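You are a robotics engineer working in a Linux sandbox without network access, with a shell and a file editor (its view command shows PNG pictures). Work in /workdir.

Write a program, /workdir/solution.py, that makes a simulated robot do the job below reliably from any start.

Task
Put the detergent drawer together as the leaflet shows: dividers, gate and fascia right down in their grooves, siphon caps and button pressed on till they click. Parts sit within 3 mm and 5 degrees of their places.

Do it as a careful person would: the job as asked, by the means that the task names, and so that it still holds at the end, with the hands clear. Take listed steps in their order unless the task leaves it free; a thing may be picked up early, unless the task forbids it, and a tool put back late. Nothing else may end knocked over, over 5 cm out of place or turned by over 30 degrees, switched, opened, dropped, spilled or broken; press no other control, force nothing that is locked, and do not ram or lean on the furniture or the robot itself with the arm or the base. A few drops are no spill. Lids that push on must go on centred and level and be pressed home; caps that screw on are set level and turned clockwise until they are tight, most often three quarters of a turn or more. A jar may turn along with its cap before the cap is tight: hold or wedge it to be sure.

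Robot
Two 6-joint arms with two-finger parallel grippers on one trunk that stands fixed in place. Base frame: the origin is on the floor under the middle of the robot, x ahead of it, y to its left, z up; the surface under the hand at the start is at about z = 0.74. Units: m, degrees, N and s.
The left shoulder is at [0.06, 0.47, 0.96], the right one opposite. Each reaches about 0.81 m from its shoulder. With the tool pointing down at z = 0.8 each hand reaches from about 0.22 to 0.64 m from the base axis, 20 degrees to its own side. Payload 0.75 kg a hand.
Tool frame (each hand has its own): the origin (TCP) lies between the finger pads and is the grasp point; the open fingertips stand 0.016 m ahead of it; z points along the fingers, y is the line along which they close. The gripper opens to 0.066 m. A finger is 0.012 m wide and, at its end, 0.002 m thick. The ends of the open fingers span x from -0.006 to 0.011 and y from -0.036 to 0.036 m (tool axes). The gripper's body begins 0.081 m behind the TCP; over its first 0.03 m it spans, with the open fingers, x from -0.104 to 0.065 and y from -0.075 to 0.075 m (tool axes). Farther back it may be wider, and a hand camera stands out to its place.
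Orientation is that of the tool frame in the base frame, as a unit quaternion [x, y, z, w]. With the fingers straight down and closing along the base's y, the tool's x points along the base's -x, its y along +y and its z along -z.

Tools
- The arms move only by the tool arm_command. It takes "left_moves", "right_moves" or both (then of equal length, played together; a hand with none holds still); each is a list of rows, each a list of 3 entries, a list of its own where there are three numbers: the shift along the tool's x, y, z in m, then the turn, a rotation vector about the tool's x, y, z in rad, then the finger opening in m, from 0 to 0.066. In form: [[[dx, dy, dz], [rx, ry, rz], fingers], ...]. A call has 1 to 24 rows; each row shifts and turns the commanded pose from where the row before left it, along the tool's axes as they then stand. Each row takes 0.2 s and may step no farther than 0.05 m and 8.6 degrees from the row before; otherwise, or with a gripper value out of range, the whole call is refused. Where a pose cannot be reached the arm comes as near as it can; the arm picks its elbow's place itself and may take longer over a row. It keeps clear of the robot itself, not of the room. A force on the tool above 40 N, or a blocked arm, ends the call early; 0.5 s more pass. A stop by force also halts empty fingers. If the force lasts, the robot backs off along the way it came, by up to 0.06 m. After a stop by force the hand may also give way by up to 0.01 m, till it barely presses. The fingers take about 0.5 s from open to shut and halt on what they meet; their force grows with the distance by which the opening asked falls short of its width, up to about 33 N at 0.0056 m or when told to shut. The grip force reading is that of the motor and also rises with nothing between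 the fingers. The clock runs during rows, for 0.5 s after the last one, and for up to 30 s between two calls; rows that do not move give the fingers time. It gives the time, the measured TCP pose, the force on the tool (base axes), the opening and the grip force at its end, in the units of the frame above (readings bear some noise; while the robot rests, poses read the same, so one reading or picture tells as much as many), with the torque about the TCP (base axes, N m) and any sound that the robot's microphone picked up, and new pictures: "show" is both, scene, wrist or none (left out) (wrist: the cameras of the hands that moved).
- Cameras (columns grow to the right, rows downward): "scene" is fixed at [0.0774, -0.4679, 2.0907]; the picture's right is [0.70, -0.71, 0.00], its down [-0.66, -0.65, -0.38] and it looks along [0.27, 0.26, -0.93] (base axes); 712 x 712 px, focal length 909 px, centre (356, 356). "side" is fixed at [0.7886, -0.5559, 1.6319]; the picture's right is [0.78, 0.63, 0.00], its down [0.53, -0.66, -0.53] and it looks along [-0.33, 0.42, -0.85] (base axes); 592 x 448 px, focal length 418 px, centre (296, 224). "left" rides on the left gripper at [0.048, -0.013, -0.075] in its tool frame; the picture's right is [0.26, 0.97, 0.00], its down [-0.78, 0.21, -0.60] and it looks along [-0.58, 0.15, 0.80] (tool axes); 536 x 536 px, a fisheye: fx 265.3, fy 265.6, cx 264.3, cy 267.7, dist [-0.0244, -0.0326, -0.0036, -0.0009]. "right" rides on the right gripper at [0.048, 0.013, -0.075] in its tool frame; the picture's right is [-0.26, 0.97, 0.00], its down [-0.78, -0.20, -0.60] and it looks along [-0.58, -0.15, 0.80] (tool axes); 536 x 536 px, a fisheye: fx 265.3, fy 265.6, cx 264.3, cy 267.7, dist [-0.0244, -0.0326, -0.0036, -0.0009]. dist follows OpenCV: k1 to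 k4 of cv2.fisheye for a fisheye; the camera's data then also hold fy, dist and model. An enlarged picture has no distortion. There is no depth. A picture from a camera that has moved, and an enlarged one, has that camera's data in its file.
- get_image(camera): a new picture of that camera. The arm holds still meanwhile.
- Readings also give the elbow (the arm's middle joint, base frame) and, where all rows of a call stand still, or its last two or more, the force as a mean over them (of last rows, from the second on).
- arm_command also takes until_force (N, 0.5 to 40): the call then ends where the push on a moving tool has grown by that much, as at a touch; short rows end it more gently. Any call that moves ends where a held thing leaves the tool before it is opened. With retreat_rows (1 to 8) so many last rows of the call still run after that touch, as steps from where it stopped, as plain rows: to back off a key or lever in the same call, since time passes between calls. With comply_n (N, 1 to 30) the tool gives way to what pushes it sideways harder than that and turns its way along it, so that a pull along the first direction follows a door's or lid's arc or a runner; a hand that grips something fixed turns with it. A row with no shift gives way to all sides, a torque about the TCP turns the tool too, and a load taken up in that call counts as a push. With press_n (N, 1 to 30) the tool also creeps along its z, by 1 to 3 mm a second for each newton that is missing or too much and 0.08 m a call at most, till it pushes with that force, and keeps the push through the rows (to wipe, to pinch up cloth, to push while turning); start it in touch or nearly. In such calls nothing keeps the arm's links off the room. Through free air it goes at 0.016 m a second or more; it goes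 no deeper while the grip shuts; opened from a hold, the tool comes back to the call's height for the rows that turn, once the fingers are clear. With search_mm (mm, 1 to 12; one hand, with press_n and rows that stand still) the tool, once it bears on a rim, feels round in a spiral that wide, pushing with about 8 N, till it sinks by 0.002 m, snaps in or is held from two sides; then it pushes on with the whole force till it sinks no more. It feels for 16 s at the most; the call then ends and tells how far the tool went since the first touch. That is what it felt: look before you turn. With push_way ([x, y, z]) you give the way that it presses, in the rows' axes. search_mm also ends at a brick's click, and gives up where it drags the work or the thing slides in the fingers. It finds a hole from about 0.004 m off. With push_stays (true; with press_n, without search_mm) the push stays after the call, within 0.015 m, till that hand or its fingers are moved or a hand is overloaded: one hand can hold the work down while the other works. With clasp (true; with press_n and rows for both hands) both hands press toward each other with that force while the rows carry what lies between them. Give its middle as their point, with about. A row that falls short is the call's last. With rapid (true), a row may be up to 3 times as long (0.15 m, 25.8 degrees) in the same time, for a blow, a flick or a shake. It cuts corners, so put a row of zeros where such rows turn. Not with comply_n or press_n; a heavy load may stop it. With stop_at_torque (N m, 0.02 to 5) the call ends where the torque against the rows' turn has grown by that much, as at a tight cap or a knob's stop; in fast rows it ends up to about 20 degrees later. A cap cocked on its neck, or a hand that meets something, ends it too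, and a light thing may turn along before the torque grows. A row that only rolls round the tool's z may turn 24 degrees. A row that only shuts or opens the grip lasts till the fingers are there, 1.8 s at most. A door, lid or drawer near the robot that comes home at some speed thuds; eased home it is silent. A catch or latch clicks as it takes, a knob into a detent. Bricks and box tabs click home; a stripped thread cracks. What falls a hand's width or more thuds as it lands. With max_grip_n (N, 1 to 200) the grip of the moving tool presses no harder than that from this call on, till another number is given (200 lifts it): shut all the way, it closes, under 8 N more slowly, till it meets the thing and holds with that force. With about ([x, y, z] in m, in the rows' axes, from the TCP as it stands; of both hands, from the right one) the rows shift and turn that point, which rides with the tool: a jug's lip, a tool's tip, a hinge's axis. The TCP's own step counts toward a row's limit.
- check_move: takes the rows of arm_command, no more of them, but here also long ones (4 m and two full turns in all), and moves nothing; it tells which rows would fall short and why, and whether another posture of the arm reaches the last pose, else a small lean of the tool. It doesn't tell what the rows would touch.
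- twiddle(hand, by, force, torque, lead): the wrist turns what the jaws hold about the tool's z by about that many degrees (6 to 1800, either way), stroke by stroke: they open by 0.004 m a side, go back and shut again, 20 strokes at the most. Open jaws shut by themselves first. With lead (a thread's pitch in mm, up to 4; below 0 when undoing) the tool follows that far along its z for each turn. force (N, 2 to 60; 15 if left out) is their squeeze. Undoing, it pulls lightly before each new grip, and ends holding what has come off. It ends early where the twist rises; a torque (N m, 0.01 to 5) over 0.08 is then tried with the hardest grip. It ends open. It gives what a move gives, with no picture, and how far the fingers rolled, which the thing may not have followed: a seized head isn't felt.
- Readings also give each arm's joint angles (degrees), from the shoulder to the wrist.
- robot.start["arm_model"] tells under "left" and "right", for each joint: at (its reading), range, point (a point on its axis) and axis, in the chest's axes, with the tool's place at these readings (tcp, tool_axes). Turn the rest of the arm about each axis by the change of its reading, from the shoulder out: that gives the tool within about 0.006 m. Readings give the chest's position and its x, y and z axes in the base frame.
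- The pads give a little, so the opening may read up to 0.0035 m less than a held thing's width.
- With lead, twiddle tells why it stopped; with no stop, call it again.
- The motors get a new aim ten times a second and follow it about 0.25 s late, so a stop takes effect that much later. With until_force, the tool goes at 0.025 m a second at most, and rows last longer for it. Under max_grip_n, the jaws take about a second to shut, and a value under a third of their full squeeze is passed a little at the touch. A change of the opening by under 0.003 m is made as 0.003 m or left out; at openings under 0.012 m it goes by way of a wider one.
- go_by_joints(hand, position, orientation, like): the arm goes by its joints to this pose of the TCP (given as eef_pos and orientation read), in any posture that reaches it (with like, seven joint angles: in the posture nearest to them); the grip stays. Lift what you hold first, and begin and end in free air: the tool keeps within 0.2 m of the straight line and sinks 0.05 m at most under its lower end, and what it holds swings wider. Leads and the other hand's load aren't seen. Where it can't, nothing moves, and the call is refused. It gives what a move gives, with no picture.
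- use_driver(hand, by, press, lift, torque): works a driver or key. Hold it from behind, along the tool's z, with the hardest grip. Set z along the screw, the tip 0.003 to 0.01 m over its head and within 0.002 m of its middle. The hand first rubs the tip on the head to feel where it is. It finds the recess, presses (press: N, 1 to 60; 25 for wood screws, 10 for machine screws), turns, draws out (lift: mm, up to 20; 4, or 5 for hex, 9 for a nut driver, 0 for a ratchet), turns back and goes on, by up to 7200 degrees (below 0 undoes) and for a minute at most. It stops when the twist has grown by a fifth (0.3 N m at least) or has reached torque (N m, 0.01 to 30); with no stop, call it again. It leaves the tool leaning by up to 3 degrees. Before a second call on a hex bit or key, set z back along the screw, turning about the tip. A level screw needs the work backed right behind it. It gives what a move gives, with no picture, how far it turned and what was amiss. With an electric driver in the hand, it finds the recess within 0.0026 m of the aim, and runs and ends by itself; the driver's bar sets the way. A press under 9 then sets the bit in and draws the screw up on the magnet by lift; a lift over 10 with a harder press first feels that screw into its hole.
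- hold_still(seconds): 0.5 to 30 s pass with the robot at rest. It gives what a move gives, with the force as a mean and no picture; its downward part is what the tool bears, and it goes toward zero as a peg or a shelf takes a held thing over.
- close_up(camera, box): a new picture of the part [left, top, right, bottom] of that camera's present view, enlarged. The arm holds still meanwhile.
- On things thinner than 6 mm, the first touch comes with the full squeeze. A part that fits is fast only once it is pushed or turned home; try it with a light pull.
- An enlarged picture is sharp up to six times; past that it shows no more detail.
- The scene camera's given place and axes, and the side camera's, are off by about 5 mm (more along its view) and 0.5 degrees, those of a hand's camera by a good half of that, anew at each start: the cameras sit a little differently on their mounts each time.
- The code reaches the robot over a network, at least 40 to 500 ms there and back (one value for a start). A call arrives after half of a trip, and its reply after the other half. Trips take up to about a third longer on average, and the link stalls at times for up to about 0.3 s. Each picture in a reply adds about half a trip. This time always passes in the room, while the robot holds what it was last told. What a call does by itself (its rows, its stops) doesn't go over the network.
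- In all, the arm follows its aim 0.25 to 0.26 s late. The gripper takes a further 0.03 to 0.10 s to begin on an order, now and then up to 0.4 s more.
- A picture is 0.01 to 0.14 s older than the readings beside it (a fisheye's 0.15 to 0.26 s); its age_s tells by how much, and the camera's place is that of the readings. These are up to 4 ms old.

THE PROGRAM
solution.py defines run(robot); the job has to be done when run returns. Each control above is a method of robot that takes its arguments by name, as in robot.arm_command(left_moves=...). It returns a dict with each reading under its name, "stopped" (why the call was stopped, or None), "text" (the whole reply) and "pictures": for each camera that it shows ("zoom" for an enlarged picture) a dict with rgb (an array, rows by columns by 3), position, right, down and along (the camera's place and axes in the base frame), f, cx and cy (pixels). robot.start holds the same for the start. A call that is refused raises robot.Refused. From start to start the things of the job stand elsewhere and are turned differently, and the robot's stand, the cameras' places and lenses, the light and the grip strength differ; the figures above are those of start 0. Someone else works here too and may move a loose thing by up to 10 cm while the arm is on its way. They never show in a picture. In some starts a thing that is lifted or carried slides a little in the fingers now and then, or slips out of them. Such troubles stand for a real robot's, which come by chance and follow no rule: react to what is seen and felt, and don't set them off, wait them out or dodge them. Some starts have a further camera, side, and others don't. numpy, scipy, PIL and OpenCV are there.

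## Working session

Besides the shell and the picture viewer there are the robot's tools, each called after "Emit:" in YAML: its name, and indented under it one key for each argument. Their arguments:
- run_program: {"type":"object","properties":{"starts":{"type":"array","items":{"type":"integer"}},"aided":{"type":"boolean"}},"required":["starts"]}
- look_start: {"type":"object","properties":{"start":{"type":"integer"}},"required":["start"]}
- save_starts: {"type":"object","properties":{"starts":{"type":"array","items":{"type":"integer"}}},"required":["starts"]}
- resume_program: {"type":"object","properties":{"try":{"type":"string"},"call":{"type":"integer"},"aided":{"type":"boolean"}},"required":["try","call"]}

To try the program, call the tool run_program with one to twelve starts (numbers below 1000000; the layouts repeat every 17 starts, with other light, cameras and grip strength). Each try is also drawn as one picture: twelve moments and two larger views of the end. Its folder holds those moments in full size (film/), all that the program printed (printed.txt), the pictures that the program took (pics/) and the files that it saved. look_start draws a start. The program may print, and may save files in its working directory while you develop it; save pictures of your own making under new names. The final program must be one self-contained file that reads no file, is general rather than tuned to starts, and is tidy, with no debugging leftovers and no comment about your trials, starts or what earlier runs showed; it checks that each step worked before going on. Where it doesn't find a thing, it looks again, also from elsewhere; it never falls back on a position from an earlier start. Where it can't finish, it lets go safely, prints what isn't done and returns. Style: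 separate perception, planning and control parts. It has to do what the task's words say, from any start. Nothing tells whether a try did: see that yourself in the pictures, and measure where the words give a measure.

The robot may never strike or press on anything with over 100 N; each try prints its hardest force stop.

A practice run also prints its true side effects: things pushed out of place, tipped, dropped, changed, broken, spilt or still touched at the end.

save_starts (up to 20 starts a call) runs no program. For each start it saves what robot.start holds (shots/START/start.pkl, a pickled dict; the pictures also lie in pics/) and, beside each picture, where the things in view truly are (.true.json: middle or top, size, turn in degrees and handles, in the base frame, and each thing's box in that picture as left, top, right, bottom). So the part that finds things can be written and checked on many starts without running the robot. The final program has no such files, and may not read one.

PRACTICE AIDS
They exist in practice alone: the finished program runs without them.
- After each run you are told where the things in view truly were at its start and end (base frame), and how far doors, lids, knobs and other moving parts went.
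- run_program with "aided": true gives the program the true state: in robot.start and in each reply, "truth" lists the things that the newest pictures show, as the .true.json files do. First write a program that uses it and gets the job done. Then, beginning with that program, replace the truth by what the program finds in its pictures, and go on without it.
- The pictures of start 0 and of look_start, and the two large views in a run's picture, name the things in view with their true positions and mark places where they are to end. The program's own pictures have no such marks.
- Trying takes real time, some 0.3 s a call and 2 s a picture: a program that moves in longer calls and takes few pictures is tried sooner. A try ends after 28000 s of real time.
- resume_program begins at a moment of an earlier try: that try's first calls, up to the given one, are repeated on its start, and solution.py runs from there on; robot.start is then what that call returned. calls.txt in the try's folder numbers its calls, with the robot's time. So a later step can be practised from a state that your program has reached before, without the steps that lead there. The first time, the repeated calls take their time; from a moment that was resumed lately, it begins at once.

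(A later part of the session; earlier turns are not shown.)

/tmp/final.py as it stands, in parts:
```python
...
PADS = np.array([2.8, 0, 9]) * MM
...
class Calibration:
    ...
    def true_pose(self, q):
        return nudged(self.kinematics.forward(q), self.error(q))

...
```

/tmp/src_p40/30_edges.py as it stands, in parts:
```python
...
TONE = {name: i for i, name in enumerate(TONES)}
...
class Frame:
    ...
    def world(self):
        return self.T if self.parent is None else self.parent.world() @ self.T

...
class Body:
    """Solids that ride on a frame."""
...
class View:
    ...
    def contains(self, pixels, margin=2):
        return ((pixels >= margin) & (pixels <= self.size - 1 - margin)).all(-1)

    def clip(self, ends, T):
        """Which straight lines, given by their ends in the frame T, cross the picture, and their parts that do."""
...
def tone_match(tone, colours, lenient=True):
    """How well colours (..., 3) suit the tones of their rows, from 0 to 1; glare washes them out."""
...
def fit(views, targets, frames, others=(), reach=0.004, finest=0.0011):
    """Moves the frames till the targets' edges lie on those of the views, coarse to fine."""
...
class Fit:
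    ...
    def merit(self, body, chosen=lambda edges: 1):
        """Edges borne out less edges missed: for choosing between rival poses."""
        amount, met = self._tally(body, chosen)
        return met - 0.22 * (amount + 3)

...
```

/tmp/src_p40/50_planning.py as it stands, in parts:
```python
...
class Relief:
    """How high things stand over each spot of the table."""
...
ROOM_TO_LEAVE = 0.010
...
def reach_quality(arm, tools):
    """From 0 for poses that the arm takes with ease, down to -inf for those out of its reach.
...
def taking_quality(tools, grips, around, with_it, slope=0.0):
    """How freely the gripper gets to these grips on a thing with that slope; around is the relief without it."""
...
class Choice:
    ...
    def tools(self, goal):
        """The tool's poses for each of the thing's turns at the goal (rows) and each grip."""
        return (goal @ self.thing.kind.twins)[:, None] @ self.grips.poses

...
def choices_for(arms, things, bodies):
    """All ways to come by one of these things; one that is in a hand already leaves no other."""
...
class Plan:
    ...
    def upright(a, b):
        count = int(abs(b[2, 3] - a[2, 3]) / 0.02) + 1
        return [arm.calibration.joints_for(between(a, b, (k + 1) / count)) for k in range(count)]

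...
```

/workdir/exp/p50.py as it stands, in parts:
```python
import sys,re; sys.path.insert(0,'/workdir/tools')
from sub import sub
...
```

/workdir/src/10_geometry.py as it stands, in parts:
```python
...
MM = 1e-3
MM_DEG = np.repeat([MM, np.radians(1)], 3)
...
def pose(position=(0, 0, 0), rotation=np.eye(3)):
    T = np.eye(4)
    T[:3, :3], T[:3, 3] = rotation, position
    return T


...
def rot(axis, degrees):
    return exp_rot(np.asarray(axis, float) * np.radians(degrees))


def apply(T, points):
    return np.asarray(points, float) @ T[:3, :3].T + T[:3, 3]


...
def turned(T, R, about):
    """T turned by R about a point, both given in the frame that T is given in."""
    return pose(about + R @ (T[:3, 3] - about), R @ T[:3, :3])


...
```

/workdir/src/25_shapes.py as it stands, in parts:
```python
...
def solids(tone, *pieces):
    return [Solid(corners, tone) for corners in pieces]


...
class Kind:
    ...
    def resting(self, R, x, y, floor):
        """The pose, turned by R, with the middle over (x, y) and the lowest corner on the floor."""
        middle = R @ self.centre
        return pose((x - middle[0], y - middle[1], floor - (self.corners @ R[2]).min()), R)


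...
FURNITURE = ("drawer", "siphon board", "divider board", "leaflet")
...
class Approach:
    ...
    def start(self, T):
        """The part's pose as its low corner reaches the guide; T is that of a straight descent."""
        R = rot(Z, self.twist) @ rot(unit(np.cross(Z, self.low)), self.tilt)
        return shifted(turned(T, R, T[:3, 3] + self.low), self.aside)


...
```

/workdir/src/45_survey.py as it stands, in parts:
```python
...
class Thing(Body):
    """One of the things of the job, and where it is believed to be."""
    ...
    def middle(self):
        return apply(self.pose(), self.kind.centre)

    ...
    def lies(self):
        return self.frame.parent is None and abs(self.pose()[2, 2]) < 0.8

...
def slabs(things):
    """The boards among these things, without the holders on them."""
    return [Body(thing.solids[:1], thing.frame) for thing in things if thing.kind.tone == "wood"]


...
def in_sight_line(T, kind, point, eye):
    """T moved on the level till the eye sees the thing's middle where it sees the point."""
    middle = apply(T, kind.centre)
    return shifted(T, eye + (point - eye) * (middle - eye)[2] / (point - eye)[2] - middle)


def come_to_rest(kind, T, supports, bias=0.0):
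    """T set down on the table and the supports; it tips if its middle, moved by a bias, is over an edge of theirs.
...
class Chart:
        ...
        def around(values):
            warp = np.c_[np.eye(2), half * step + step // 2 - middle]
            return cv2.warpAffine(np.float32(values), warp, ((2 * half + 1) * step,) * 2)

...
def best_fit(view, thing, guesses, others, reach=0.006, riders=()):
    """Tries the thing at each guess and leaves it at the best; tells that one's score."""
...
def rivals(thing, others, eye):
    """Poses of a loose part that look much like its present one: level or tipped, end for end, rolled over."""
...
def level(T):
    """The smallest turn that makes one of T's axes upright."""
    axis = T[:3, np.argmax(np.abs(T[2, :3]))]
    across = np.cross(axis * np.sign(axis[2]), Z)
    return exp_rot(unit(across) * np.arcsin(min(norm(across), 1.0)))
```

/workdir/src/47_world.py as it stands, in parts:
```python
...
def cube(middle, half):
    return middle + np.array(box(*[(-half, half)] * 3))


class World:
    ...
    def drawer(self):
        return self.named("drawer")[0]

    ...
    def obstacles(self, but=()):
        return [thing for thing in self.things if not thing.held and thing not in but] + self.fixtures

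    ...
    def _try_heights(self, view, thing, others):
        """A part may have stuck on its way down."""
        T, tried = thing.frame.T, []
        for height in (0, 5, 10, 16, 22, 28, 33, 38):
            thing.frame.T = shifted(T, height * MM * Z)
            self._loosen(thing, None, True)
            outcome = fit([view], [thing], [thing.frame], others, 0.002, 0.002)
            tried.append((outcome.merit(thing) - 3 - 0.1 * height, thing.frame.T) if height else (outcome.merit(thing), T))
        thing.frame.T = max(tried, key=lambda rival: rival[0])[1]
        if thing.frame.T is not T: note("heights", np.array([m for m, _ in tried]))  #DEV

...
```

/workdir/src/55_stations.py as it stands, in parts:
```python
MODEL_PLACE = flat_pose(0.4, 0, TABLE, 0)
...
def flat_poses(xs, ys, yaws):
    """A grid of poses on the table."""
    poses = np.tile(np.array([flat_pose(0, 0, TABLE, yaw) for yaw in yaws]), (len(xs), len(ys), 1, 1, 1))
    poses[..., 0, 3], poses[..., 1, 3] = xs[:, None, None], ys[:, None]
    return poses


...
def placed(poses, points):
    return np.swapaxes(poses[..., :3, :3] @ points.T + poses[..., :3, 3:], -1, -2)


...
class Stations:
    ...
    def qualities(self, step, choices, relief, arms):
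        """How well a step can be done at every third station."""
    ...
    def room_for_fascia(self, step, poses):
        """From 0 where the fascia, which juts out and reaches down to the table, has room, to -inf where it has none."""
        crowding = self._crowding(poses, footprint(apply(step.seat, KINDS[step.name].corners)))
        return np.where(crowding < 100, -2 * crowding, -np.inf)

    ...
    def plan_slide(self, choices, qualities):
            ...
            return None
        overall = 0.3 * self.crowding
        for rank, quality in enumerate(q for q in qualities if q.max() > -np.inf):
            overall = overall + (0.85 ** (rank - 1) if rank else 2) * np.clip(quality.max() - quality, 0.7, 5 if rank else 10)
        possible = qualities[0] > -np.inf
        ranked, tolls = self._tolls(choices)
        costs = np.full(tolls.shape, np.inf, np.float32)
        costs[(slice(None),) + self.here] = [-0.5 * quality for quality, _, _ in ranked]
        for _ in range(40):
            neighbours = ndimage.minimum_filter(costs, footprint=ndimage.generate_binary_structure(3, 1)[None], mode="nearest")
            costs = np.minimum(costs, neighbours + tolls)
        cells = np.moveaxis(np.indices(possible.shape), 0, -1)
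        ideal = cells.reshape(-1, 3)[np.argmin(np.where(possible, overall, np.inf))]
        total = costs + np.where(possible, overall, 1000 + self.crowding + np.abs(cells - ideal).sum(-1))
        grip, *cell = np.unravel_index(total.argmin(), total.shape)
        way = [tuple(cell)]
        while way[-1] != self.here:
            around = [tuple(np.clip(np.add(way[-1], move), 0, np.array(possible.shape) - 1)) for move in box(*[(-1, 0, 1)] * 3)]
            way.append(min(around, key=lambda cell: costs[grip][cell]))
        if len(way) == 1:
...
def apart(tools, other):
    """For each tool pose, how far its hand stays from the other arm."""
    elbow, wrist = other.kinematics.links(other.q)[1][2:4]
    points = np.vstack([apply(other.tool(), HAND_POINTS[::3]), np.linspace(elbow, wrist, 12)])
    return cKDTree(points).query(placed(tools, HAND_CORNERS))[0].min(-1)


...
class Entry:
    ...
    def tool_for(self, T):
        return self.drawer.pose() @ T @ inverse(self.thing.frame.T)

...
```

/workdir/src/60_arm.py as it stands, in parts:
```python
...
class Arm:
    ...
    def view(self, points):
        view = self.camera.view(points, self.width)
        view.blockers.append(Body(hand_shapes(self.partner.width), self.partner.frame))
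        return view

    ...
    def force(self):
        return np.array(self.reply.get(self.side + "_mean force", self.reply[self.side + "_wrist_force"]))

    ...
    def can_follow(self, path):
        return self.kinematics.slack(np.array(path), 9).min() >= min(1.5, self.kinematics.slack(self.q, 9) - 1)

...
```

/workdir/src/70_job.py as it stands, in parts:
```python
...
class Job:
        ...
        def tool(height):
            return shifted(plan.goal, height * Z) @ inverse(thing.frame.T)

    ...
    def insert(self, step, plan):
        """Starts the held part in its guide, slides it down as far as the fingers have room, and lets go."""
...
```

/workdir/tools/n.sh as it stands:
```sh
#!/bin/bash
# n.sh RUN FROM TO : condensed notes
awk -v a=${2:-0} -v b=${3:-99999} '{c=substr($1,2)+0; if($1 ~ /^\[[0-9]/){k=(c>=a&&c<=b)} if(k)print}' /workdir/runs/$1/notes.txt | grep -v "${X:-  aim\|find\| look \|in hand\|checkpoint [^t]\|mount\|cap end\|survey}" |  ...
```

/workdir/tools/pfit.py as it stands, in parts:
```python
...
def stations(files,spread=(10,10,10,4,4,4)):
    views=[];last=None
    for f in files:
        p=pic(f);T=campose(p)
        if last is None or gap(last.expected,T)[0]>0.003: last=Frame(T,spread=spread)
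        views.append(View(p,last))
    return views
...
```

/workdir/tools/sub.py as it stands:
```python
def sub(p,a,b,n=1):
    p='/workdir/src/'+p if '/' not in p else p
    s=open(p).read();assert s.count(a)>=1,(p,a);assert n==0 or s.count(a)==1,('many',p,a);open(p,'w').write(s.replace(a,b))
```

Emit:
resume_program:
  try: "runs/057_start158"
  call: 84

```text
start 158: the program ran to its end; ended at 320 s after 48 calls; force stops 0; side effects: none; picture: runs/061_start158/film.png
truly, at the start (base frame, m): detergent drawer middle [0.503, -0.089, 0.764], turned -156.0 degrees; long divider middle [0.603, -0.345, 0.771], turned -77.0 degrees; short divider middle [0.591, 0.164, 0.771], turned -84.0 degrees; short divider middle [0.598, 0.099, 0.771], turned -84.0 degrees; liquid gate middle [0.485, 0.119, 0.776], turned -84.0 degrees; softener cover middle [0.555, -0.44, 0.759], turned 91.0 degrees; drawer fascia middle [0.467, 0.327, 0.749], turned -99.0 degrees; siphon cap middle [0.401, -0.344, 0.757], turned 22.0 degrees; siphon cap middle [0.431, -0.419, 0.757], turned 25.0 degrees; release button middle [0.478, -0.517, 0.748], turned 4.0 degrees; divider board middle [0.541, 0.163, 0.75], turned -84.0 degrees
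truly, at the end (base frame, m): detergent drawer middle [0.477, -0.033, 0.764], turned 3.0 degrees; long divider middle [0.477, -0.033, 0.766], turned 3.0 degrees; short divider middle [0.44, -0.007, 0.766], turned -177.0 degrees; short divider middle [0.599, 0.092, 0.771], turned -84.0 degrees; liquid gate middle [0.487, 0.112, 0.776], turned -84.0 degrees; softener cover middle [0.555, -0.44, 0.759], turned 91.0 degrees; drawer fascia middle [0.467, 0.327, 0.749], turned -99.0 degrees; siphon cap middle [0.4, -0.343, 0.757], turned 137.0 degrees; siphon cap middle [0.43, -0.418, 0.757], turned 127.0 degrees; release button middle [0.478, -0.517, 0.748], turned 4.0 degrees
Not done: short divider, gate, cap, cap, cover, button, fascia
```

```bash
cd /workdir && X='  aim\|find\|in hand\|checkpoint [^t]\|mount\|cap end\|survey\| look ' tools/n.sh 061_start158 76 190 | head -20
```

```text
[84 204s] gripped [-1.65 1.28 -0.41] 0.001
[86 229s] hangs 13 [49. 74. 35. 63. 73. 0. 1. 1. 1. 1.]
[89 234s] hangs 18 [82. 41. 39. 62. 47. 0. 1. 1. 1. 0.]
[91 237s] hangs 39 [70. -0. -0. -0. -0. 0. 1. 1. 1. 1.]
[96 251s] rel [-0.77 2.9 32.92 -0.45 2.7 37.43] 23.6
[96 251s] try 1 [ 0. -26.5 0. ] False
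[98 254s] rel [ 0.02 8.24 7.24 -0.06 8.09 11.25] 0.4
[102 261s] rel [0.09 5.64 2.99 0.06 5.41 7.93] 0.7
[104 264s] rel [-0.01 0.43 -8.09 -0.11 0.24 -3.69] 4.2
[104 264s] down 0.000
[106 269s] rel [ -0.31 -0.03 -42.52 0.19 -0.04 -42.93] 32.5
[109 274s] off seat short divider 0.52 [0.09 0.03 2.09] 2.144
[114 293s] off seat short divider 0.38 [0.12 0.01 1.33] 1.352
[118 302s] pressed 6 12.0 [ 1.84 1.53 -5.99] [-0.37 -0.62 7.41] proud 0.5
[122 306s] off seat short divider 0.43 [0.02 0. 1.24] 1.348
```

```bash
cd /workdir; rm -rf /tmp/src_p50; cp -r src /tmp/src_p50; cat tools/final.py; awk 'length>120 && !/#DEV/ {print FILENAME":"FNR": "$0}' src/*.py | sed 's/^src\///'
```

```text
"""builds the clean program: final.py [out]"""
import glob,re,sys,ast,os
parts=[]
for f in sorted(glob.glob('/workdir/src/*.py')):
    text=''.join(l for l in open(f) if not l.rstrip().endswith('#DEV')).strip('\n')
    if text: parts.append(text)
parts.append('def run(robot):\n    Job(robot).run()')
s='\n\n\n'.join(parts)+'\n'
s=s.replace('backdrop = fit(','fit(').replace('carry_on','assemble')
assert not re.search(r'\b(note|show|checkpoint|_dev)\(|DEV',s)
ast.parse(s)
open(sys.argv[1] if len(sys.argv)>1 else '/workdir/solution.py','w').write(s)
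print(len(s.splitlines()),'lines;',sum(len(l)>120 for l in s.splitlines()),'over 120')
25_shapes.py:67:     octant = [(6 + 2 * np.cos(a) * np.cos(b), 9 + 2 * np.sin(a) * np.cos(b), 5 + 2 * np.sin(b)) for a in arc for b in arc]
25_shapes.py:106:         self.skin = np.vstack([self.corners] + [random.dirichlet([1.5 / len(piece)] * len(piece)) @ piece for piece in pieces])
30_edges.py:201:         crowd = self.weight + sum(np.bincount(i, overlap * self.weight[j], len(self.weight)) for i, j in ((a, b), (b, a)))
30_edges.py:223:             suits = suits * np.maximum(tone_match(self.tones[side], near), tone_match(self.tones[side], unblurred, False))
30_edges.py:320:     pixels, normal, weight = (np.concatenate([getattr(g, name) for g in groups]) for name in ("pixels", "normal", "weight"))
45_survey.py:51:         return self.frame.parent is None and (self.lies() and self.kind.radius > 0.03 or self.astray or self.name == "cover")
45_survey.py:54:         """Raises a sprawling part, toward the eye, out of the floors of these things; lays it flat if it nearly is so."""
45_survey.py:56:             T, floors = self.pose(), [Body(thing.solids[:1], thing.frame) for thing in things if thing.name in FURNITURE[:3]]
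45_survey.py:63:         """Adds evidence that it is the way round that it is believed to be; reverses it if that is now the less likely."""
45_survey.py:231:                     quality = quality + np.roll(cv2.blur(np.clip(sense * rise / 0.25, -0.3, 1), length), sense * half, axis)
45_survey.py:292:             for cell, way, near in zip(np.tile(cells - middle + half * step + step // 2, (3, 1)), np.tile(ways, 3), np.repeat((-1, 0, 1), len(ways))):
45_survey.py:407:     return [thing.pose() @ flat_pose(*np.array(place) * MM, 90) for thing in things if thing.name == board for place in places]
45_survey.py:423:         poses += [turned(T, rot(Z, yaw) @ rest @ T[:3, :3].T, middle) for rest in kind.rests for yaw in range(0, 360, 24)]
45_survey.py:429:         P = in_sight_line(come_to_rest(kind, turned(P, level(P), middle), under, bias), kind, apply(P, kind.centre), eye)
45_survey.py:441:     green = (tone_match(np.full(len(colours), TONE["green"]), colours[:, -24:]).mean(1) > 0.75) & view.contains(pixels).all(1)
45_survey.py:523:         strays = [let_down(kind, T @ flip, bearers(known), chart.eye) for T in chart.stray_guesses(name, known, 5) for flip in kind.flips]
45_survey.py:533:         return thing.score + 0.25 * any(t.name == thing.name and norm(t.middle() - thing.middle()) < 0.012 for t in before)
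47_world.py:38:         return [thing for thing in self.things if not thing.seated and thing.name not in FURNITURE and name in (None, thing.name)]
47_world.py:152:                 best_fit(view, sought, [sought.pose()] + rivals(sought, self.things, view.frame.world()[:3, 3]), seen, 0.003)
47_world.py:186:         side, pads = watcher.view(cube(thing.middle(), max(0.04, 0.8 * thing.kind.radius))), thing.frame.parent.T @ pose(PADS)
47_world.py:252:             tried.append((outcome.merit(thing) - 3 - 0.1 * height, thing.frame.T) if height else (outcome.merit(thing), T))
47_world.py:285:             tried.append((fit([view], [thing], [thing.frame], others, 0.002, 0.0008).merit(thing) - slide / 4, thing.frame.T))
50_planning.py:189:         quality = choice.quality + choice.leaving(goal, relief, limit)[0] + reach_quality(choice.arm, choice.tools(goal))
50_planning.py:245:         way = upright(start, first) * int(height > start[2, 3]) + across + upright(last, goal) * int(height > goal[2, 3])
55_stations.py:81:                 local = placed(np.linalg.inv(self.poses[chosen]), part.kind.skin[::8] @ part.pose()[:3, :3].T + part.pose()[:3, 3])
55_stations.py:89:         """From 0 where the fascia, which juts out and reaches down to the table, has room, to -inf where it has none."""
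55_stations.py:101:             toll[near] = 1 + 2 * self.crowding[near] - reach_quality(choice.arm, self.poses[near] @ choice.grips.poses[k])
55_stations.py:110:             overall = overall + (0.85 ** (rank - 1) if rank else 2) * np.clip(quality.max() - quality, 0.7, 5 if rank else 10)
55_stations.py:116:             neighbours = ndimage.minimum_filter(costs, footprint=ndimage.generate_binary_structure(3, 1)[None], mode="nearest")
55_stations.py:124:             around = [tuple(np.clip(np.add(way[-1], move), 0, np.array(possible.shape) - 1)) for move in box(*[(-1, 0, 1)] * 3)]
55_stations.py:137:     spots = flat_poses(np.arange(0.27, 0.6, 0.025), np.arange(-0.5, 0.5, 0.025), np.arange(0, 360, 22.5)).reshape(-1, 4, 4)
55_stations.py:146:     quality = -sum(ramp(relief.under(points[flat], margin).max(1) - floor[flat], 0.003, 0.04) for margin in (20, 35, 55))
55_stations.py:176:         again = taking_quality(MODEL_PLACE @ T @ grips.poses, grips, Relief([]), Relief([Thing(step.name, MODEL_PLACE @ T)]))
55_stations.py:183:         quality -= 3 * (norm(goals[:, :3, 3] - thing.pose()[:3, 3], axis=1) < 0.06) * (goals[:, :3, 2] @ thing.pose()[:3, 2] > 0.8)
55_stations.py:211:             and any(norm(part.middle() - thing.middle()) < part.kind.radius + thing.kind.radius + 0.08 for thing in wanted)]
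55_stations.py:235:     choices, quality, cells = choices_for(arms, [world.drawer], world.obstacles()), qualities[0], np.indices(qualities[0].shape)
55_stations.py:262:     if step.name == "fascia" and stations.room_for_fascia(step, world.drawer.pose()[None]) == -np.inf and done_before.count("slide") < 4:
55_stations.py:380:             if watcher.can_follow(way) and apart(np.array([watcher.calibration.true_pose(q) for q in way]), holder).min() > 0.1:
55_stations.py:389:     turns = np.array([pose(rotation=rot(Z, yaw) @ DOWN @ rot(Y, tilt)) for yaw in range(0, 360, 30) for tilt in (0, 15)])
60_arm.py:141:         self.trim = np.clip(self.trim + gain * miss, -6 * MM_DEG * (1, 1, 1, 0.3, 0.3, 0.3), 6 * MM_DEG * (1, 1, 1, 0.3, 0.3, 0.3))
70_job.py:131:             if np.abs(miss @ goal[:3, :3]).max() < (1.1 + tries / 6) * MM or norm(miss) > 0.005 and norm(arm.force()) > 18:
70_job.py:164:         """Lifts the held part out of what it is in, and both down again if that comes along; tells whether it is free."""
70_job.py:189:         arm.follow([arm.calibration.joints_for(between(a, b, share)) for a, b in zip(tools, tools[1:]) for share in (1 / 3, 2 / 3, 1)])
70_job.py:211:         thing.frame.T = come_to_rest(thing.kind, turned(thing.pose(), level(thing.pose()), thing.middle()), slabs(world.things))
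70_job.py:284:         rise = max(around.rise(entry.tool_for(entry.goal)[None], arm.held_width + room, 2)[0] for room in (0, ROOM_TO_LEAVE))
70_job.py:362:         others = [t for t in world.things if t.seated or t.name != step.name or norm((t.middle() - thing.middle())[:2]) > 0.03]
```

```bash
cd /workdir && for s in 30_edges.py:197,202 30_edges.py:220,224 45_survey.py:48,66 45_survey.py:228,232 45_survey.py:288,296 45_survey.py:403,408 45_survey.py:419,431 45_survey.py:438,442 45_survey.py:520,535 50_planning.py:186,191 50_planning.py:242,247; do f=${s%:*}; echo "--- $s"; sed -n "${s#*:}p" src/$f; done
```

```text
--- 30_edges.py:197,202
        across = np.abs((apart * self.normal[a]).sum(1))
        along = np.sqrt(np.maximum((apart ** 2).sum(1) - across ** 2, 0))
        parallel = np.abs((self.normal[a] * self.normal[b]).sum(1)) > 0.9
        overlap = parallel * ramp(across, 2.5, 1) * np.maximum(1 - along / (0.8 * spacing), 0)
        crowd = self.weight + sum(np.bincount(i, overlap * self.weight[j], len(self.weight)) for i, j in ((a, b), (b, a)))
        self.weight = self.weight / np.maximum(crowd, 1) * np.where(self.outline, 1.0, 0.5)
--- 30_edges.py:220,224
        suits = 1.0
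        for side, near, beyond in ((0, colours[:, :-4], colours[:, 4:]), (1, colours[:, 4:], colours[:, :-4])):
            unblurred = np.maximum(near + 0.3 * (near - beyond), 0.4 * near)
            suits = suits * np.maximum(tone_match(self.tones[side], near), tone_match(self.tones[side], unblurred, False))
            vivid = np.isin(self.tones[side], [TONE[t] for t in ("blue", "green", "orange")]) & self.outline
--- 45_survey.py:48,66

    def sprawls(self):
        """Whether it is a wide part that lies or has fallen on the drawer, and so may rest on other things."""
        return self.frame.parent is None and (self.lies() and self.kind.radius > 0.03 or self.astray or self.name == "cover")

    def lay_on(self, things, eye):
        """Raises a sprawling part, toward the eye, out of the floors of these things; lays it flat if it nearly is so."""
        if self.sprawls():
            T, floors = self.pose(), [Body(thing.solids[:1], thing.frame) for thing in things if thing.name in FURNITURE[:3]]
            flat = turned(T, level(T), self.middle())
            flat = shifted(flat, Z * sunk(self.kind, flat, floors))
            rest = flat if close_to(T, flat, 0.005, 4) else shifted(T, Z * max(sunk(self.kind, T, floors), 0))
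            self.frame.T = in_sight_line(rest, self.kind, self.middle(), eye)

    def weigh_reversal(self, evidence, reversal):
        """Adds evidence that it is the way round that it is believed to be; reverses it if that is now the less likely."""
        self.certainty += evidence
        if self.certainty < 0:
            self.frame.T, self.certainty = self.frame.T @ reversal, -self.certainty
--- 45_survey.py:228,232
            for axis, half, length in ((1, a, (1, 2 * b)), (0, b, (2 * a, 1))):
                rise = np.roll(upright, -1, axis) - np.roll(upright, 1, axis)
                for sense in (1, -1):
                    quality = quality + np.roll(cv2.blur(np.clip(sense * rise / 0.25, -0.3, 1), length), sense * half, axis)
            for _ in range(2):
--- 45_survey.py:288,296
        maps = edge_maps(around(self.light)[..., None], 0.05) * cv2.dilate(around(self.maps["any"]), np.ones((7, 7)))
        for edges in lay_out([self.view], known, (), 3, 0):
            T = edges.body.frame.world()
            cells, ways = self._laid_flat(apply(T, edges.points), edges.along @ T[:3, :3].T)
            for cell, way, near in zip(np.tile(cells - middle + half * step + step // 2, (3, 1)), np.tile(ways, 3), np.repeat((-1, 0, 1), len(ways))):
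                cv2.circle(maps[(way + near) % 8], np.round(cell).astype(int).tolist(), 2, 0.0, -1)
        maps = ndimage.maximum_filter(maps, (1, step, step))[:, step // 2::step, step // 2::step]
        return ndimage.gaussian_filter(maps, (0, 0.7, 0.7))

--- 45_survey.py:403,408

def holders(name, things):
    """The poses in which the boards can keep such a part standing."""
    board, places = HOLDERS.get(name, (None, ()))
    return [thing.pose() @ flat_pose(*np.array(place) * MM, 90) for thing in things if thing.name == board for place in places]

--- 45_survey.py:419,431
    pivot = middle if thing.lies() else apply(T, kind.top)
    poses = [T] if thing.certainty > 0.01 and not thing.sprawls() else [T, turned(T, rot(Z, 180), pivot)]
    supports = [] if thing.astray else [slabs(others)]
    if thing.name == "button":
        poses += [turned(T, rot(Z, yaw) @ rest @ T[:3, :3].T, middle) for rest in kind.rests for yaw in range(0, 360, 24)]
    if thing.sprawls():
        poses += [turned(P, rot(P[:3, 2], 180), middle) for P in poses]
        supports.insert(0, [other for other in bearers(others) if other is not thing])
    found = [T @ flip for flip in kind.flips[1:] if thing.sprawls() and np.abs(T[2, :3]).max() < 0.995]
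    for under, P, bias in itertools.product(supports, poses, 0.3 * kind.radius * np.array([0 * X, X, -X, Y, -Y])):
        P = in_sight_line(come_to_rest(kind, turned(P, level(P), middle), under, bias), kind, apply(P, kind.centre), eye)
        found += [P] * (not any(close_to(P @ twin, other, 0.007, 8) for other in found for twin in kind.twins))
    return found
--- 45_survey.py:438,442
    face = np.array(lathe([(radius, height) for radius in (1.5, 3, 4, 4.6, 5.2, 5.8)])) * MM
    pixels = view.project(apply(T, face)) + shifts
    colours = view.sample(pixels)
    green = (tone_match(np.full(len(colours), TONE["green"]), colours[:, -24:]).mean(1) > 0.75) & view.contains(pixels).all(1)
    dark, bright = np.percentile(colours[..., 1] + 1, (8, 92), axis=1)
--- 45_survey.py:520,535
                                         for t in known if t.kind.tone != "wood" or kind.tone == "wood")]
    thing = likeliest(name, view, guesses, known)
    if name not in FURNITURE and kind.radius > 0.06 and thing.score < 0.45:
        strays = [let_down(kind, T @ flip, bearers(known), chart.eye) for T in chart.stray_guesses(name, known, 5) for flip in kind.flips]
        stray = likeliest(name, view, strays, known, astray=True)
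        note("own", round(own_score(view, thing, known), 2), round(own_score(view, stray, known), 2))  #DEV
        thing = stray if own_score(view, stray, known) > max(own_score(view, thing, known), 0.33) else thing
    return thing if thing.score > (0.1 if name in FURNITURE[1:] else 0.27) else None


def find_all(names, view, chart, known, before=()):
    """Adds what it finds to the known things; of rivals for a place the clearer one gets it, or the one that had it."""
    def claim(thing):
        return thing.score + 0.25 * any(t.name == thing.name and norm(t.middle() - thing.middle()) < 0.012 for t in before)

    for _, group in itertools.groupby(names, lambda name: KINDS[name].tone):
--- 50_planning.py:186,191
    """The best way to bring one of the things to a pose, or to let it go at most limit above; or None."""
    best = None
    for choice in choices:
        quality = choice.quality + choice.leaving(goal, relief, limit)[0] + reach_quality(choice.arm, choice.tools(goal))
        if by_sight:
            quality += sight_quality(choice.arm, choice.thing.name, choice.grips)
--- 50_planning.py:242,247
        rise = relief.rise(tools, arm.opening, 14)
        if arm.holds:
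            rise = np.maximum(rise, relief.overlap(tools @ arm.holds.frame.T, arm.holds.kind.skin, 14))
        way = upright(start, first) * int(height > start[2, 3]) + across + upright(last, goal) * int(height > goal[2, 3])
        best = max(best, (-rise.max() - 10 * (not arm.can_follow(way)), way), key=lambda offer: offer[0])
        if best[0] > 0.025:
```

```bash
cd /workdir && cat > exp/p51.py <<'EOF'
import sys,re; sys.path.insert(0,'/workdir/tools')
from sub import sub
def S(f,*pairs):
    for a,b in zip(pairs[::2],pairs[1::2]): sub(f,a,b)
S('25_shapes.py',
'b), 5 + 2 * np.sin(b)) for a in arc for b in arc]','b), 5 + 2 * np.sin(b))\n              for a in arc for b in arc]',
'''        self.skin = np.vstack([self.corners] + [random.dirichlet([1.5 / len(piece)] * len(piece)) @ piece for piece in pieces])
''','''        samples = [random.dirichlet([1.5 / len(piece)] * len(piece)) @ piece for piece in pieces]
        self.skin = np.vstack([self.corners] + samples)
''')
S('30_edges.py',
'len(self.weight)) for i, j in ((a, b), (b, a)))','len(self.weight))\n                                  for i, j in ((a, b), (b, a)))',
'''near), tone_match(self.tones[side], unblurred, False))''','''near),\n                                       tone_match(self.tones[side], unblurred, False))''',
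'for g in groups]) for name in ("pixels", "normal", "weight"))','for g in groups])\n                              for name in ("pixels", "normal", "weight"))')
S('45_survey.py',
'''        return self.frame.parent is None and (self.lies() and self.kind.radius > 0.03 or self.astray or self.name == "cover")
''','''        lies_flat = self.lies() and self.kind.radius > 0.03 or self.name == "cover"
        return self.frame.parent is None and (lies_flat or self.astray)
''',
'Raises a sprawling part, toward the eye, out of the floors of these things; lays it flat if it nearly is so.','Raises a sprawling part, toward the eye, out of these things\' floors; lays it flat if it nearly is so.',
'''            T, floors = self.pose(), [Body(thing.solids[:1], thing.frame) for thing in things if thing.name in FURNITURE[:3]]
''','''            T = self.pose()
            floors = [Body(thing.solids[:1], thing.frame) for thing in things if thing.name in FURNITURE[:3]]
''',
'Adds evidence that it is the way round that it is believed to be; reverses it if that is now the less likely.','Adds evidence for the way round that it is believed to be; reverses it if that is now the less likely.',
'''                    quality = quality + np.roll(cv2.blur(np.clip(sense * rise / 0.25, -0.3, 1), length), sense * half, axis)
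''','''                    border = cv2.blur(np.clip(sense * rise / 0.25, -0.3, 1), length)
                    quality = quality + np.roll(border, sense * half, axis)
''',
'''            for cell, way, near in zip(np.tile(cells - middle + half * step + step // 2, (3, 1)), np.tile(ways, 3), np.repeat((-1, 0, 1), len(ways))):
''','''            cells = cells - middle + half * step + step // 2
            for (cell, way), near in itertools.product(zip(cells, ways), (-1, 0, 1)):
''',
'90) for thing in things if thing.name == board for place in places]','90)\n            for thing in things if thing.name == board for place in places]',
'middle) for rest in kind.rests for yaw in range(0, 360, 24)]','middle)\n                  for rest in kind.rests for yaw in range(0, 360, 24)]',
'''        P = in_sight_line(come_to_rest(kind, turned(P, level(P), middle), under, bias), kind, apply(P, kind.centre), eye)
''','''        at_rest = come_to_rest(kind, turned(P, level(P), middle), under, bias)
        P = in_sight_line(at_rest, kind, apply(P, kind.centre), eye)
''',
'''    green = (tone_match(np.full(len(colours), TONE["green"]), colours[:, -24:]).mean(1) > 0.75) & view.contains(pixels).all(1)
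''','''    green = tone_match(np.full(len(colours), TONE["green"]), colours[:, -24:]).mean(1) > 0.75
    green &= view.contains(pixels).all(1)
''',
'chart.eye) for T in chart.stray_guesses','chart.eye)\n                  for T in chart.stray_guesses',
'''        return thing.score + 0.25 * any(t.name == thing.name and norm(t.middle() - thing.middle()) < 0.012 for t in before)
''','''        had_it = any(t.name == thing.name and norm(t.middle() - thing.middle()) < 0.012 for t in before)
        return thing.score + 0.25 * had_it
''')
S('47_world.py',
'for thing in self.things if not thing.seated and thing.name not in FURNITURE and name','for thing in self.things\n                if not thing.seated and thing.name not in FURNITURE and name',
'''                best_fit(view, sought, [sought.pose()] + rivals(sought, self.things, view.frame.world()[:3, 3]), seen, 0.003)
''','''                guesses = [sought.pose()] + rivals(sought, self.things, view.frame.world()[:3, 3])
                best_fit(view, sought, guesses, seen, 0.003)
''',
'''        side, pads = watcher.view(cube(thing.middle(), max(0.04, 0.8 * thing.kind.radius))), thing.frame.parent.T @ pose(PADS)
''','''        side = watcher.view(cube(thing.middle(), max(0.04, 0.8 * thing.kind.radius)))
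        pads = thing.frame.parent.T @ pose(PADS)
''',
'''            outcome = fit([view], [thing], [thing.frame], others, 0.002, 0.002)
            tried.append((outcome.merit(thing) - 3 - 0.1 * height, thing.frame.T) if height else (outcome.merit(thing), T))
''','''            merit = fit([view], [thing], [thing.frame], others, 0.002, 0.002).merit(thing)
            tried.append((merit - 3 - 0.1 * height, thing.frame.T) if height else (merit, T))
''',
'''            tried.append((fit([view], [thing], [thing.frame], others, 0.002, 0.0008).merit(thing) - slide / 4, thing.frame.T))
''','''            merit = fit([view], [thing], [thing.frame], others, 0.002, 0.0008).merit(thing)
            tried.append((merit - slide / 4, thing.frame.T))
''')
S('50_planning.py',
'''limit)[0] + reach_quality(choice.arm, choice.tools(goal))
''','''limit)[0]
        quality += reach_quality(choice.arm, choice.tools(goal))
''',
'''        way = upright(start, first) * int(height > start[2, 3]) + across + upright(last, goal) * int(height > goal[2, 3])
''','''        way = upright(start, first) * int(height > start[2, 3]) + across
        way += upright(last, goal) * int(height > goal[2, 3])
''')
S('55_stations.py',
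'''                local = placed(np.linalg.inv(self.poses[chosen]), part.kind.skin[::8] @ part.pose()[:3, :3].T + part.pose()[:3, 3])
''','''                local = placed(np.linalg.inv(self.poses[chosen]), apply(part.pose(), part.kind.skin[::8]))
''',
'From 0 where the fascia, which juts out and reaches down to the table, has room, to -inf where it has none.','From 0 where the fascia, which juts out and reaches down to the table, has room, to -inf where not.',
'''            toll[near] = 1 + 2 * self.crowding[near] - reach_quality(choice.arm, self.poses[near] @ choice.grips.poses[k])
''','''            tools = self.poses[near] @ choice.grips.poses[k]
            toll[near] = 1 + 2 * self.crowding[near] - reach_quality(choice.arm, tools)
''',
'''            overall = overall + (0.85 ** (rank - 1) if rank else 2) * np.clip(quality.max() - quality, 0.7, 5 if rank else 10)
''','''            weight, most = (0.85 ** (rank - 1), 5) if rank else (2, 10)
            overall = overall + weight * np.clip(quality.max() - quality, 0.7, most)
''',
'''        for _ in range(40):
            neighbours = ndimage.minimum_filter(costs, footprint=ndimage.generate_binary_structure(3, 1)[None], mode="nearest")
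            costs = np.minimum(costs, neighbours + tolls)
''','''        neighbours = ndimage.generate_binary_structure(3, 1)[None]
        for _ in range(40):
            costs = np.minimum(costs, ndimage.minimum_filter(costs, footprint=neighbours, mode="nearest") + tolls)
''',
'np.array(possible.shape) - 1)) for move in box','np.array(possible.shape) - 1))\n                      for move in box',
'''    spots = flat_poses(np.arange(0.27, 0.6, 0.025), np.arange(-0.5, 0.5, 0.025), np.arange(0, 360, 22.5)).reshape(-1, 4, 4)
    T = kind.resting(rest, 0, 0, 0)
''','''    spots = flat_poses(np.arange(0.27, 0.6, 0.025), np.arange(-0.5, 0.5, 0.025), np.arange(0, 360, 22.5))
    spots, T = spots.reshape(-1, 4, 4), kind.resting(rest, 0, 0, 0)
''',
'0.003, 0.04) for margin in (20, 35, 55))','0.003, 0.04)\n                   for margin in (20, 35, 55))',
'''        again = taking_quality(MODEL_PLACE @ T @ grips.poses, grips, Relief([]), Relief([Thing(step.name, MODEL_PLACE @ T)]))
        again += onward
''','''        alone = Relief([Thing(step.name, MODEL_PLACE @ T)])
        again = taking_quality(MODEL_PLACE @ T @ grips.poses, grips, Relief([]), alone) + onward
''',
'''        quality -= 3 * (norm(goals[:, :3, 3] - thing.pose()[:3, 3], axis=1) < 0.06) * (goals[:, :3, 2] @ thing.pose()[:3, 2] > 0.8)
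''','''        now = thing.pose()
        quality -= 3 * (norm(goals[:, :3, 3] - now[:3, 3], axis=1) < 0.06) * (goals[:, :3, 2] @ now[:3, 2] > 0.8)
''',
'thing.kind.radius + 0.08 for thing in wanted)]','thing.kind.radius + 0.08\n                    for thing in wanted)]',
'''    choices, quality, cells = choices_for(arms, [world.drawer], world.obstacles()), qualities[0], np.indices(qualities[0].shape)
''','''    choices = choices_for(arms, [world.drawer], world.obstacles())
    quality, cells = qualities[0], np.indices(qualities[0].shape)
''',
'''    if step.name == "fascia" and stations.room_for_fascia(step, world.drawer.pose()[None]) == -np.inf and done_before.count("slide") < 4:
        plan = None
''','''    if step.name == "fascia" and done_before.count("slide") < 4:
        plan = plan if stations.room_for_fascia(step, world.drawer.pose()[None]) > -np.inf else None
''',
'''            if watcher.can_follow(way) and apart(np.array([watcher.calibration.true_pose(q) for q in way]), holder).min() > 0.1:
''','''            passed = np.array([watcher.calibration.true_pose(q) for q in way])
            if watcher.can_follow(way) and apart(passed, holder).min() > 0.1:
''',
'rot(Y, tilt)) for yaw in range(0, 360, 30) for tilt in (0, 15)])','rot(Y, tilt))\n                      for yaw in range(0, 360, 30) for tilt in (0, 15)])')
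S('60_arm.py',
'''        self.trim = np.clip(self.trim + gain * miss, -6 * MM_DEG * (1, 1, 1, 0.3, 0.3, 0.3), 6 * MM_DEG * (1, 1, 1, 0.3, 0.3, 0.3))
''','''        most = MM_DEG * (6, 6, 6, 1.8, 1.8, 1.8)
        self.trim = np.clip(self.trim + gain * miss, -most, most)
''')
S('70_job.py',
'''            if np.abs(miss @ goal[:3, :3]).max() < (1.1 + tries / 6) * MM or norm(miss) > 0.005 and norm(arm.force()) > 18:
''','''            blocked = norm(miss) > 0.005 and norm(arm.force()) > 18
            if blocked or np.abs(miss @ goal[:3, :3]).max() < (1.1 + tries / 6) * MM:
''',
'Lifts the held part out of what it is in, and both down again if that comes along; tells whether it is free.','Lifts the held part out of what it is in, lowering both if that comes along; tells whether it is free.',
'share)) for a, b in zip(tools, tools[1:]) for share','share))\n                    for a, b in zip(tools, tools[1:]) for share',
'''        thing.frame.T = come_to_rest(thing.kind, turned(thing.pose(), level(thing.pose()), thing.middle()), slabs(world.things))
''','''        levelled = turned(thing.pose(), level(thing.pose()), thing.middle())
        thing.frame.T = come_to_rest(thing.kind, levelled, slabs(world.things))
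''',
'''        rise = max(around.rise(entry.tool_for(entry.goal)[None], arm.held_width + room, 2)[0] for room in (0, ROOM_TO_LEAVE))
''','''        tool = entry.tool_for(entry.goal)
        rise = max(around.rise(tool[None], arm.held_width + room, 2)[0] for room in (0, ROOM_TO_LEAVE))
''',
'for t in world.things if t.seated or t.name != step.name or','for t in world.things\n                  if t.seated or t.name != step.name or')
EOF
python3 exp/p51.py && python3 tools/final.py /tmp/final.py && awk 'length>120' /tmp/final.py; grep -n "def apply" -A4 src/10_geometry.py; sed -n '/^def plan_way/,$p' src/50_planning.py; tools/mk.sh exp/e21.py
```

```text
3355 lines; 0 over 120
32:def apply(T, points):
33-    return np.asarray(points, float) @ T[:3, :3].T + T[:3, 3]
34-
35-
36-def shifted(T, shift):
def plan_way(arm, goal, relief):
    """Joint postures that take the tool, and what it holds, up, across and down to a pose."""
    def postures(a, b):
        count = int(np.abs((b - a) / np.radians([6, 5, 6, 7, 7, 7.5])).max()) + 1
        return [a + (b - a) * (k + 1) / count for k in range(count)]

    def upright(a, b):
        count = int(abs(b[2, 3] - a[2, 3]) / 0.02) + 1
        return [arm.calibration.joints_for(between(a, b, (k + 1) / count)) for k in range(count)]

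    start, best = arm.tool(), (-np.inf, None)
    lowest = min(start[2, 3], goal[2, 3])
    for height in np.arange(lowest, max(TABLE + 0.3, lowest + 0.01), 0.02):
        first, last = (shifted(T, Z * max(height - T[2, 3], 0)) for T in (start, goal))
        across = postures(arm.calibration.joints_for(first), arm.calibration.joints_for(last))
        tools = np.array([first] + [arm.calibration.true_pose(q) for q in across])
        tools = np.array([between(a, b, share) for a, b in zip(tools, tools[1:]) for share in (0, 0.5)] + [last])
        rise = relief.rise(tools, arm.opening, 14)
        if arm.holds:
            rise = np.maximum(rise, relief.overlap(tools @ arm.holds.frame.T, arm.holds.kind.skin, 14))
        way = upright(start, first) * int(height > start[2, 3]) + across
        way += upright(last, goal) * int(height > goal[2, 3])
        best = max(best, (-rise.max() - 10 * (not arm.can_follow(way)), way), key=lambda offer: offer[0])
        if best[0] > 0.025:
            break
    return best[1]
```

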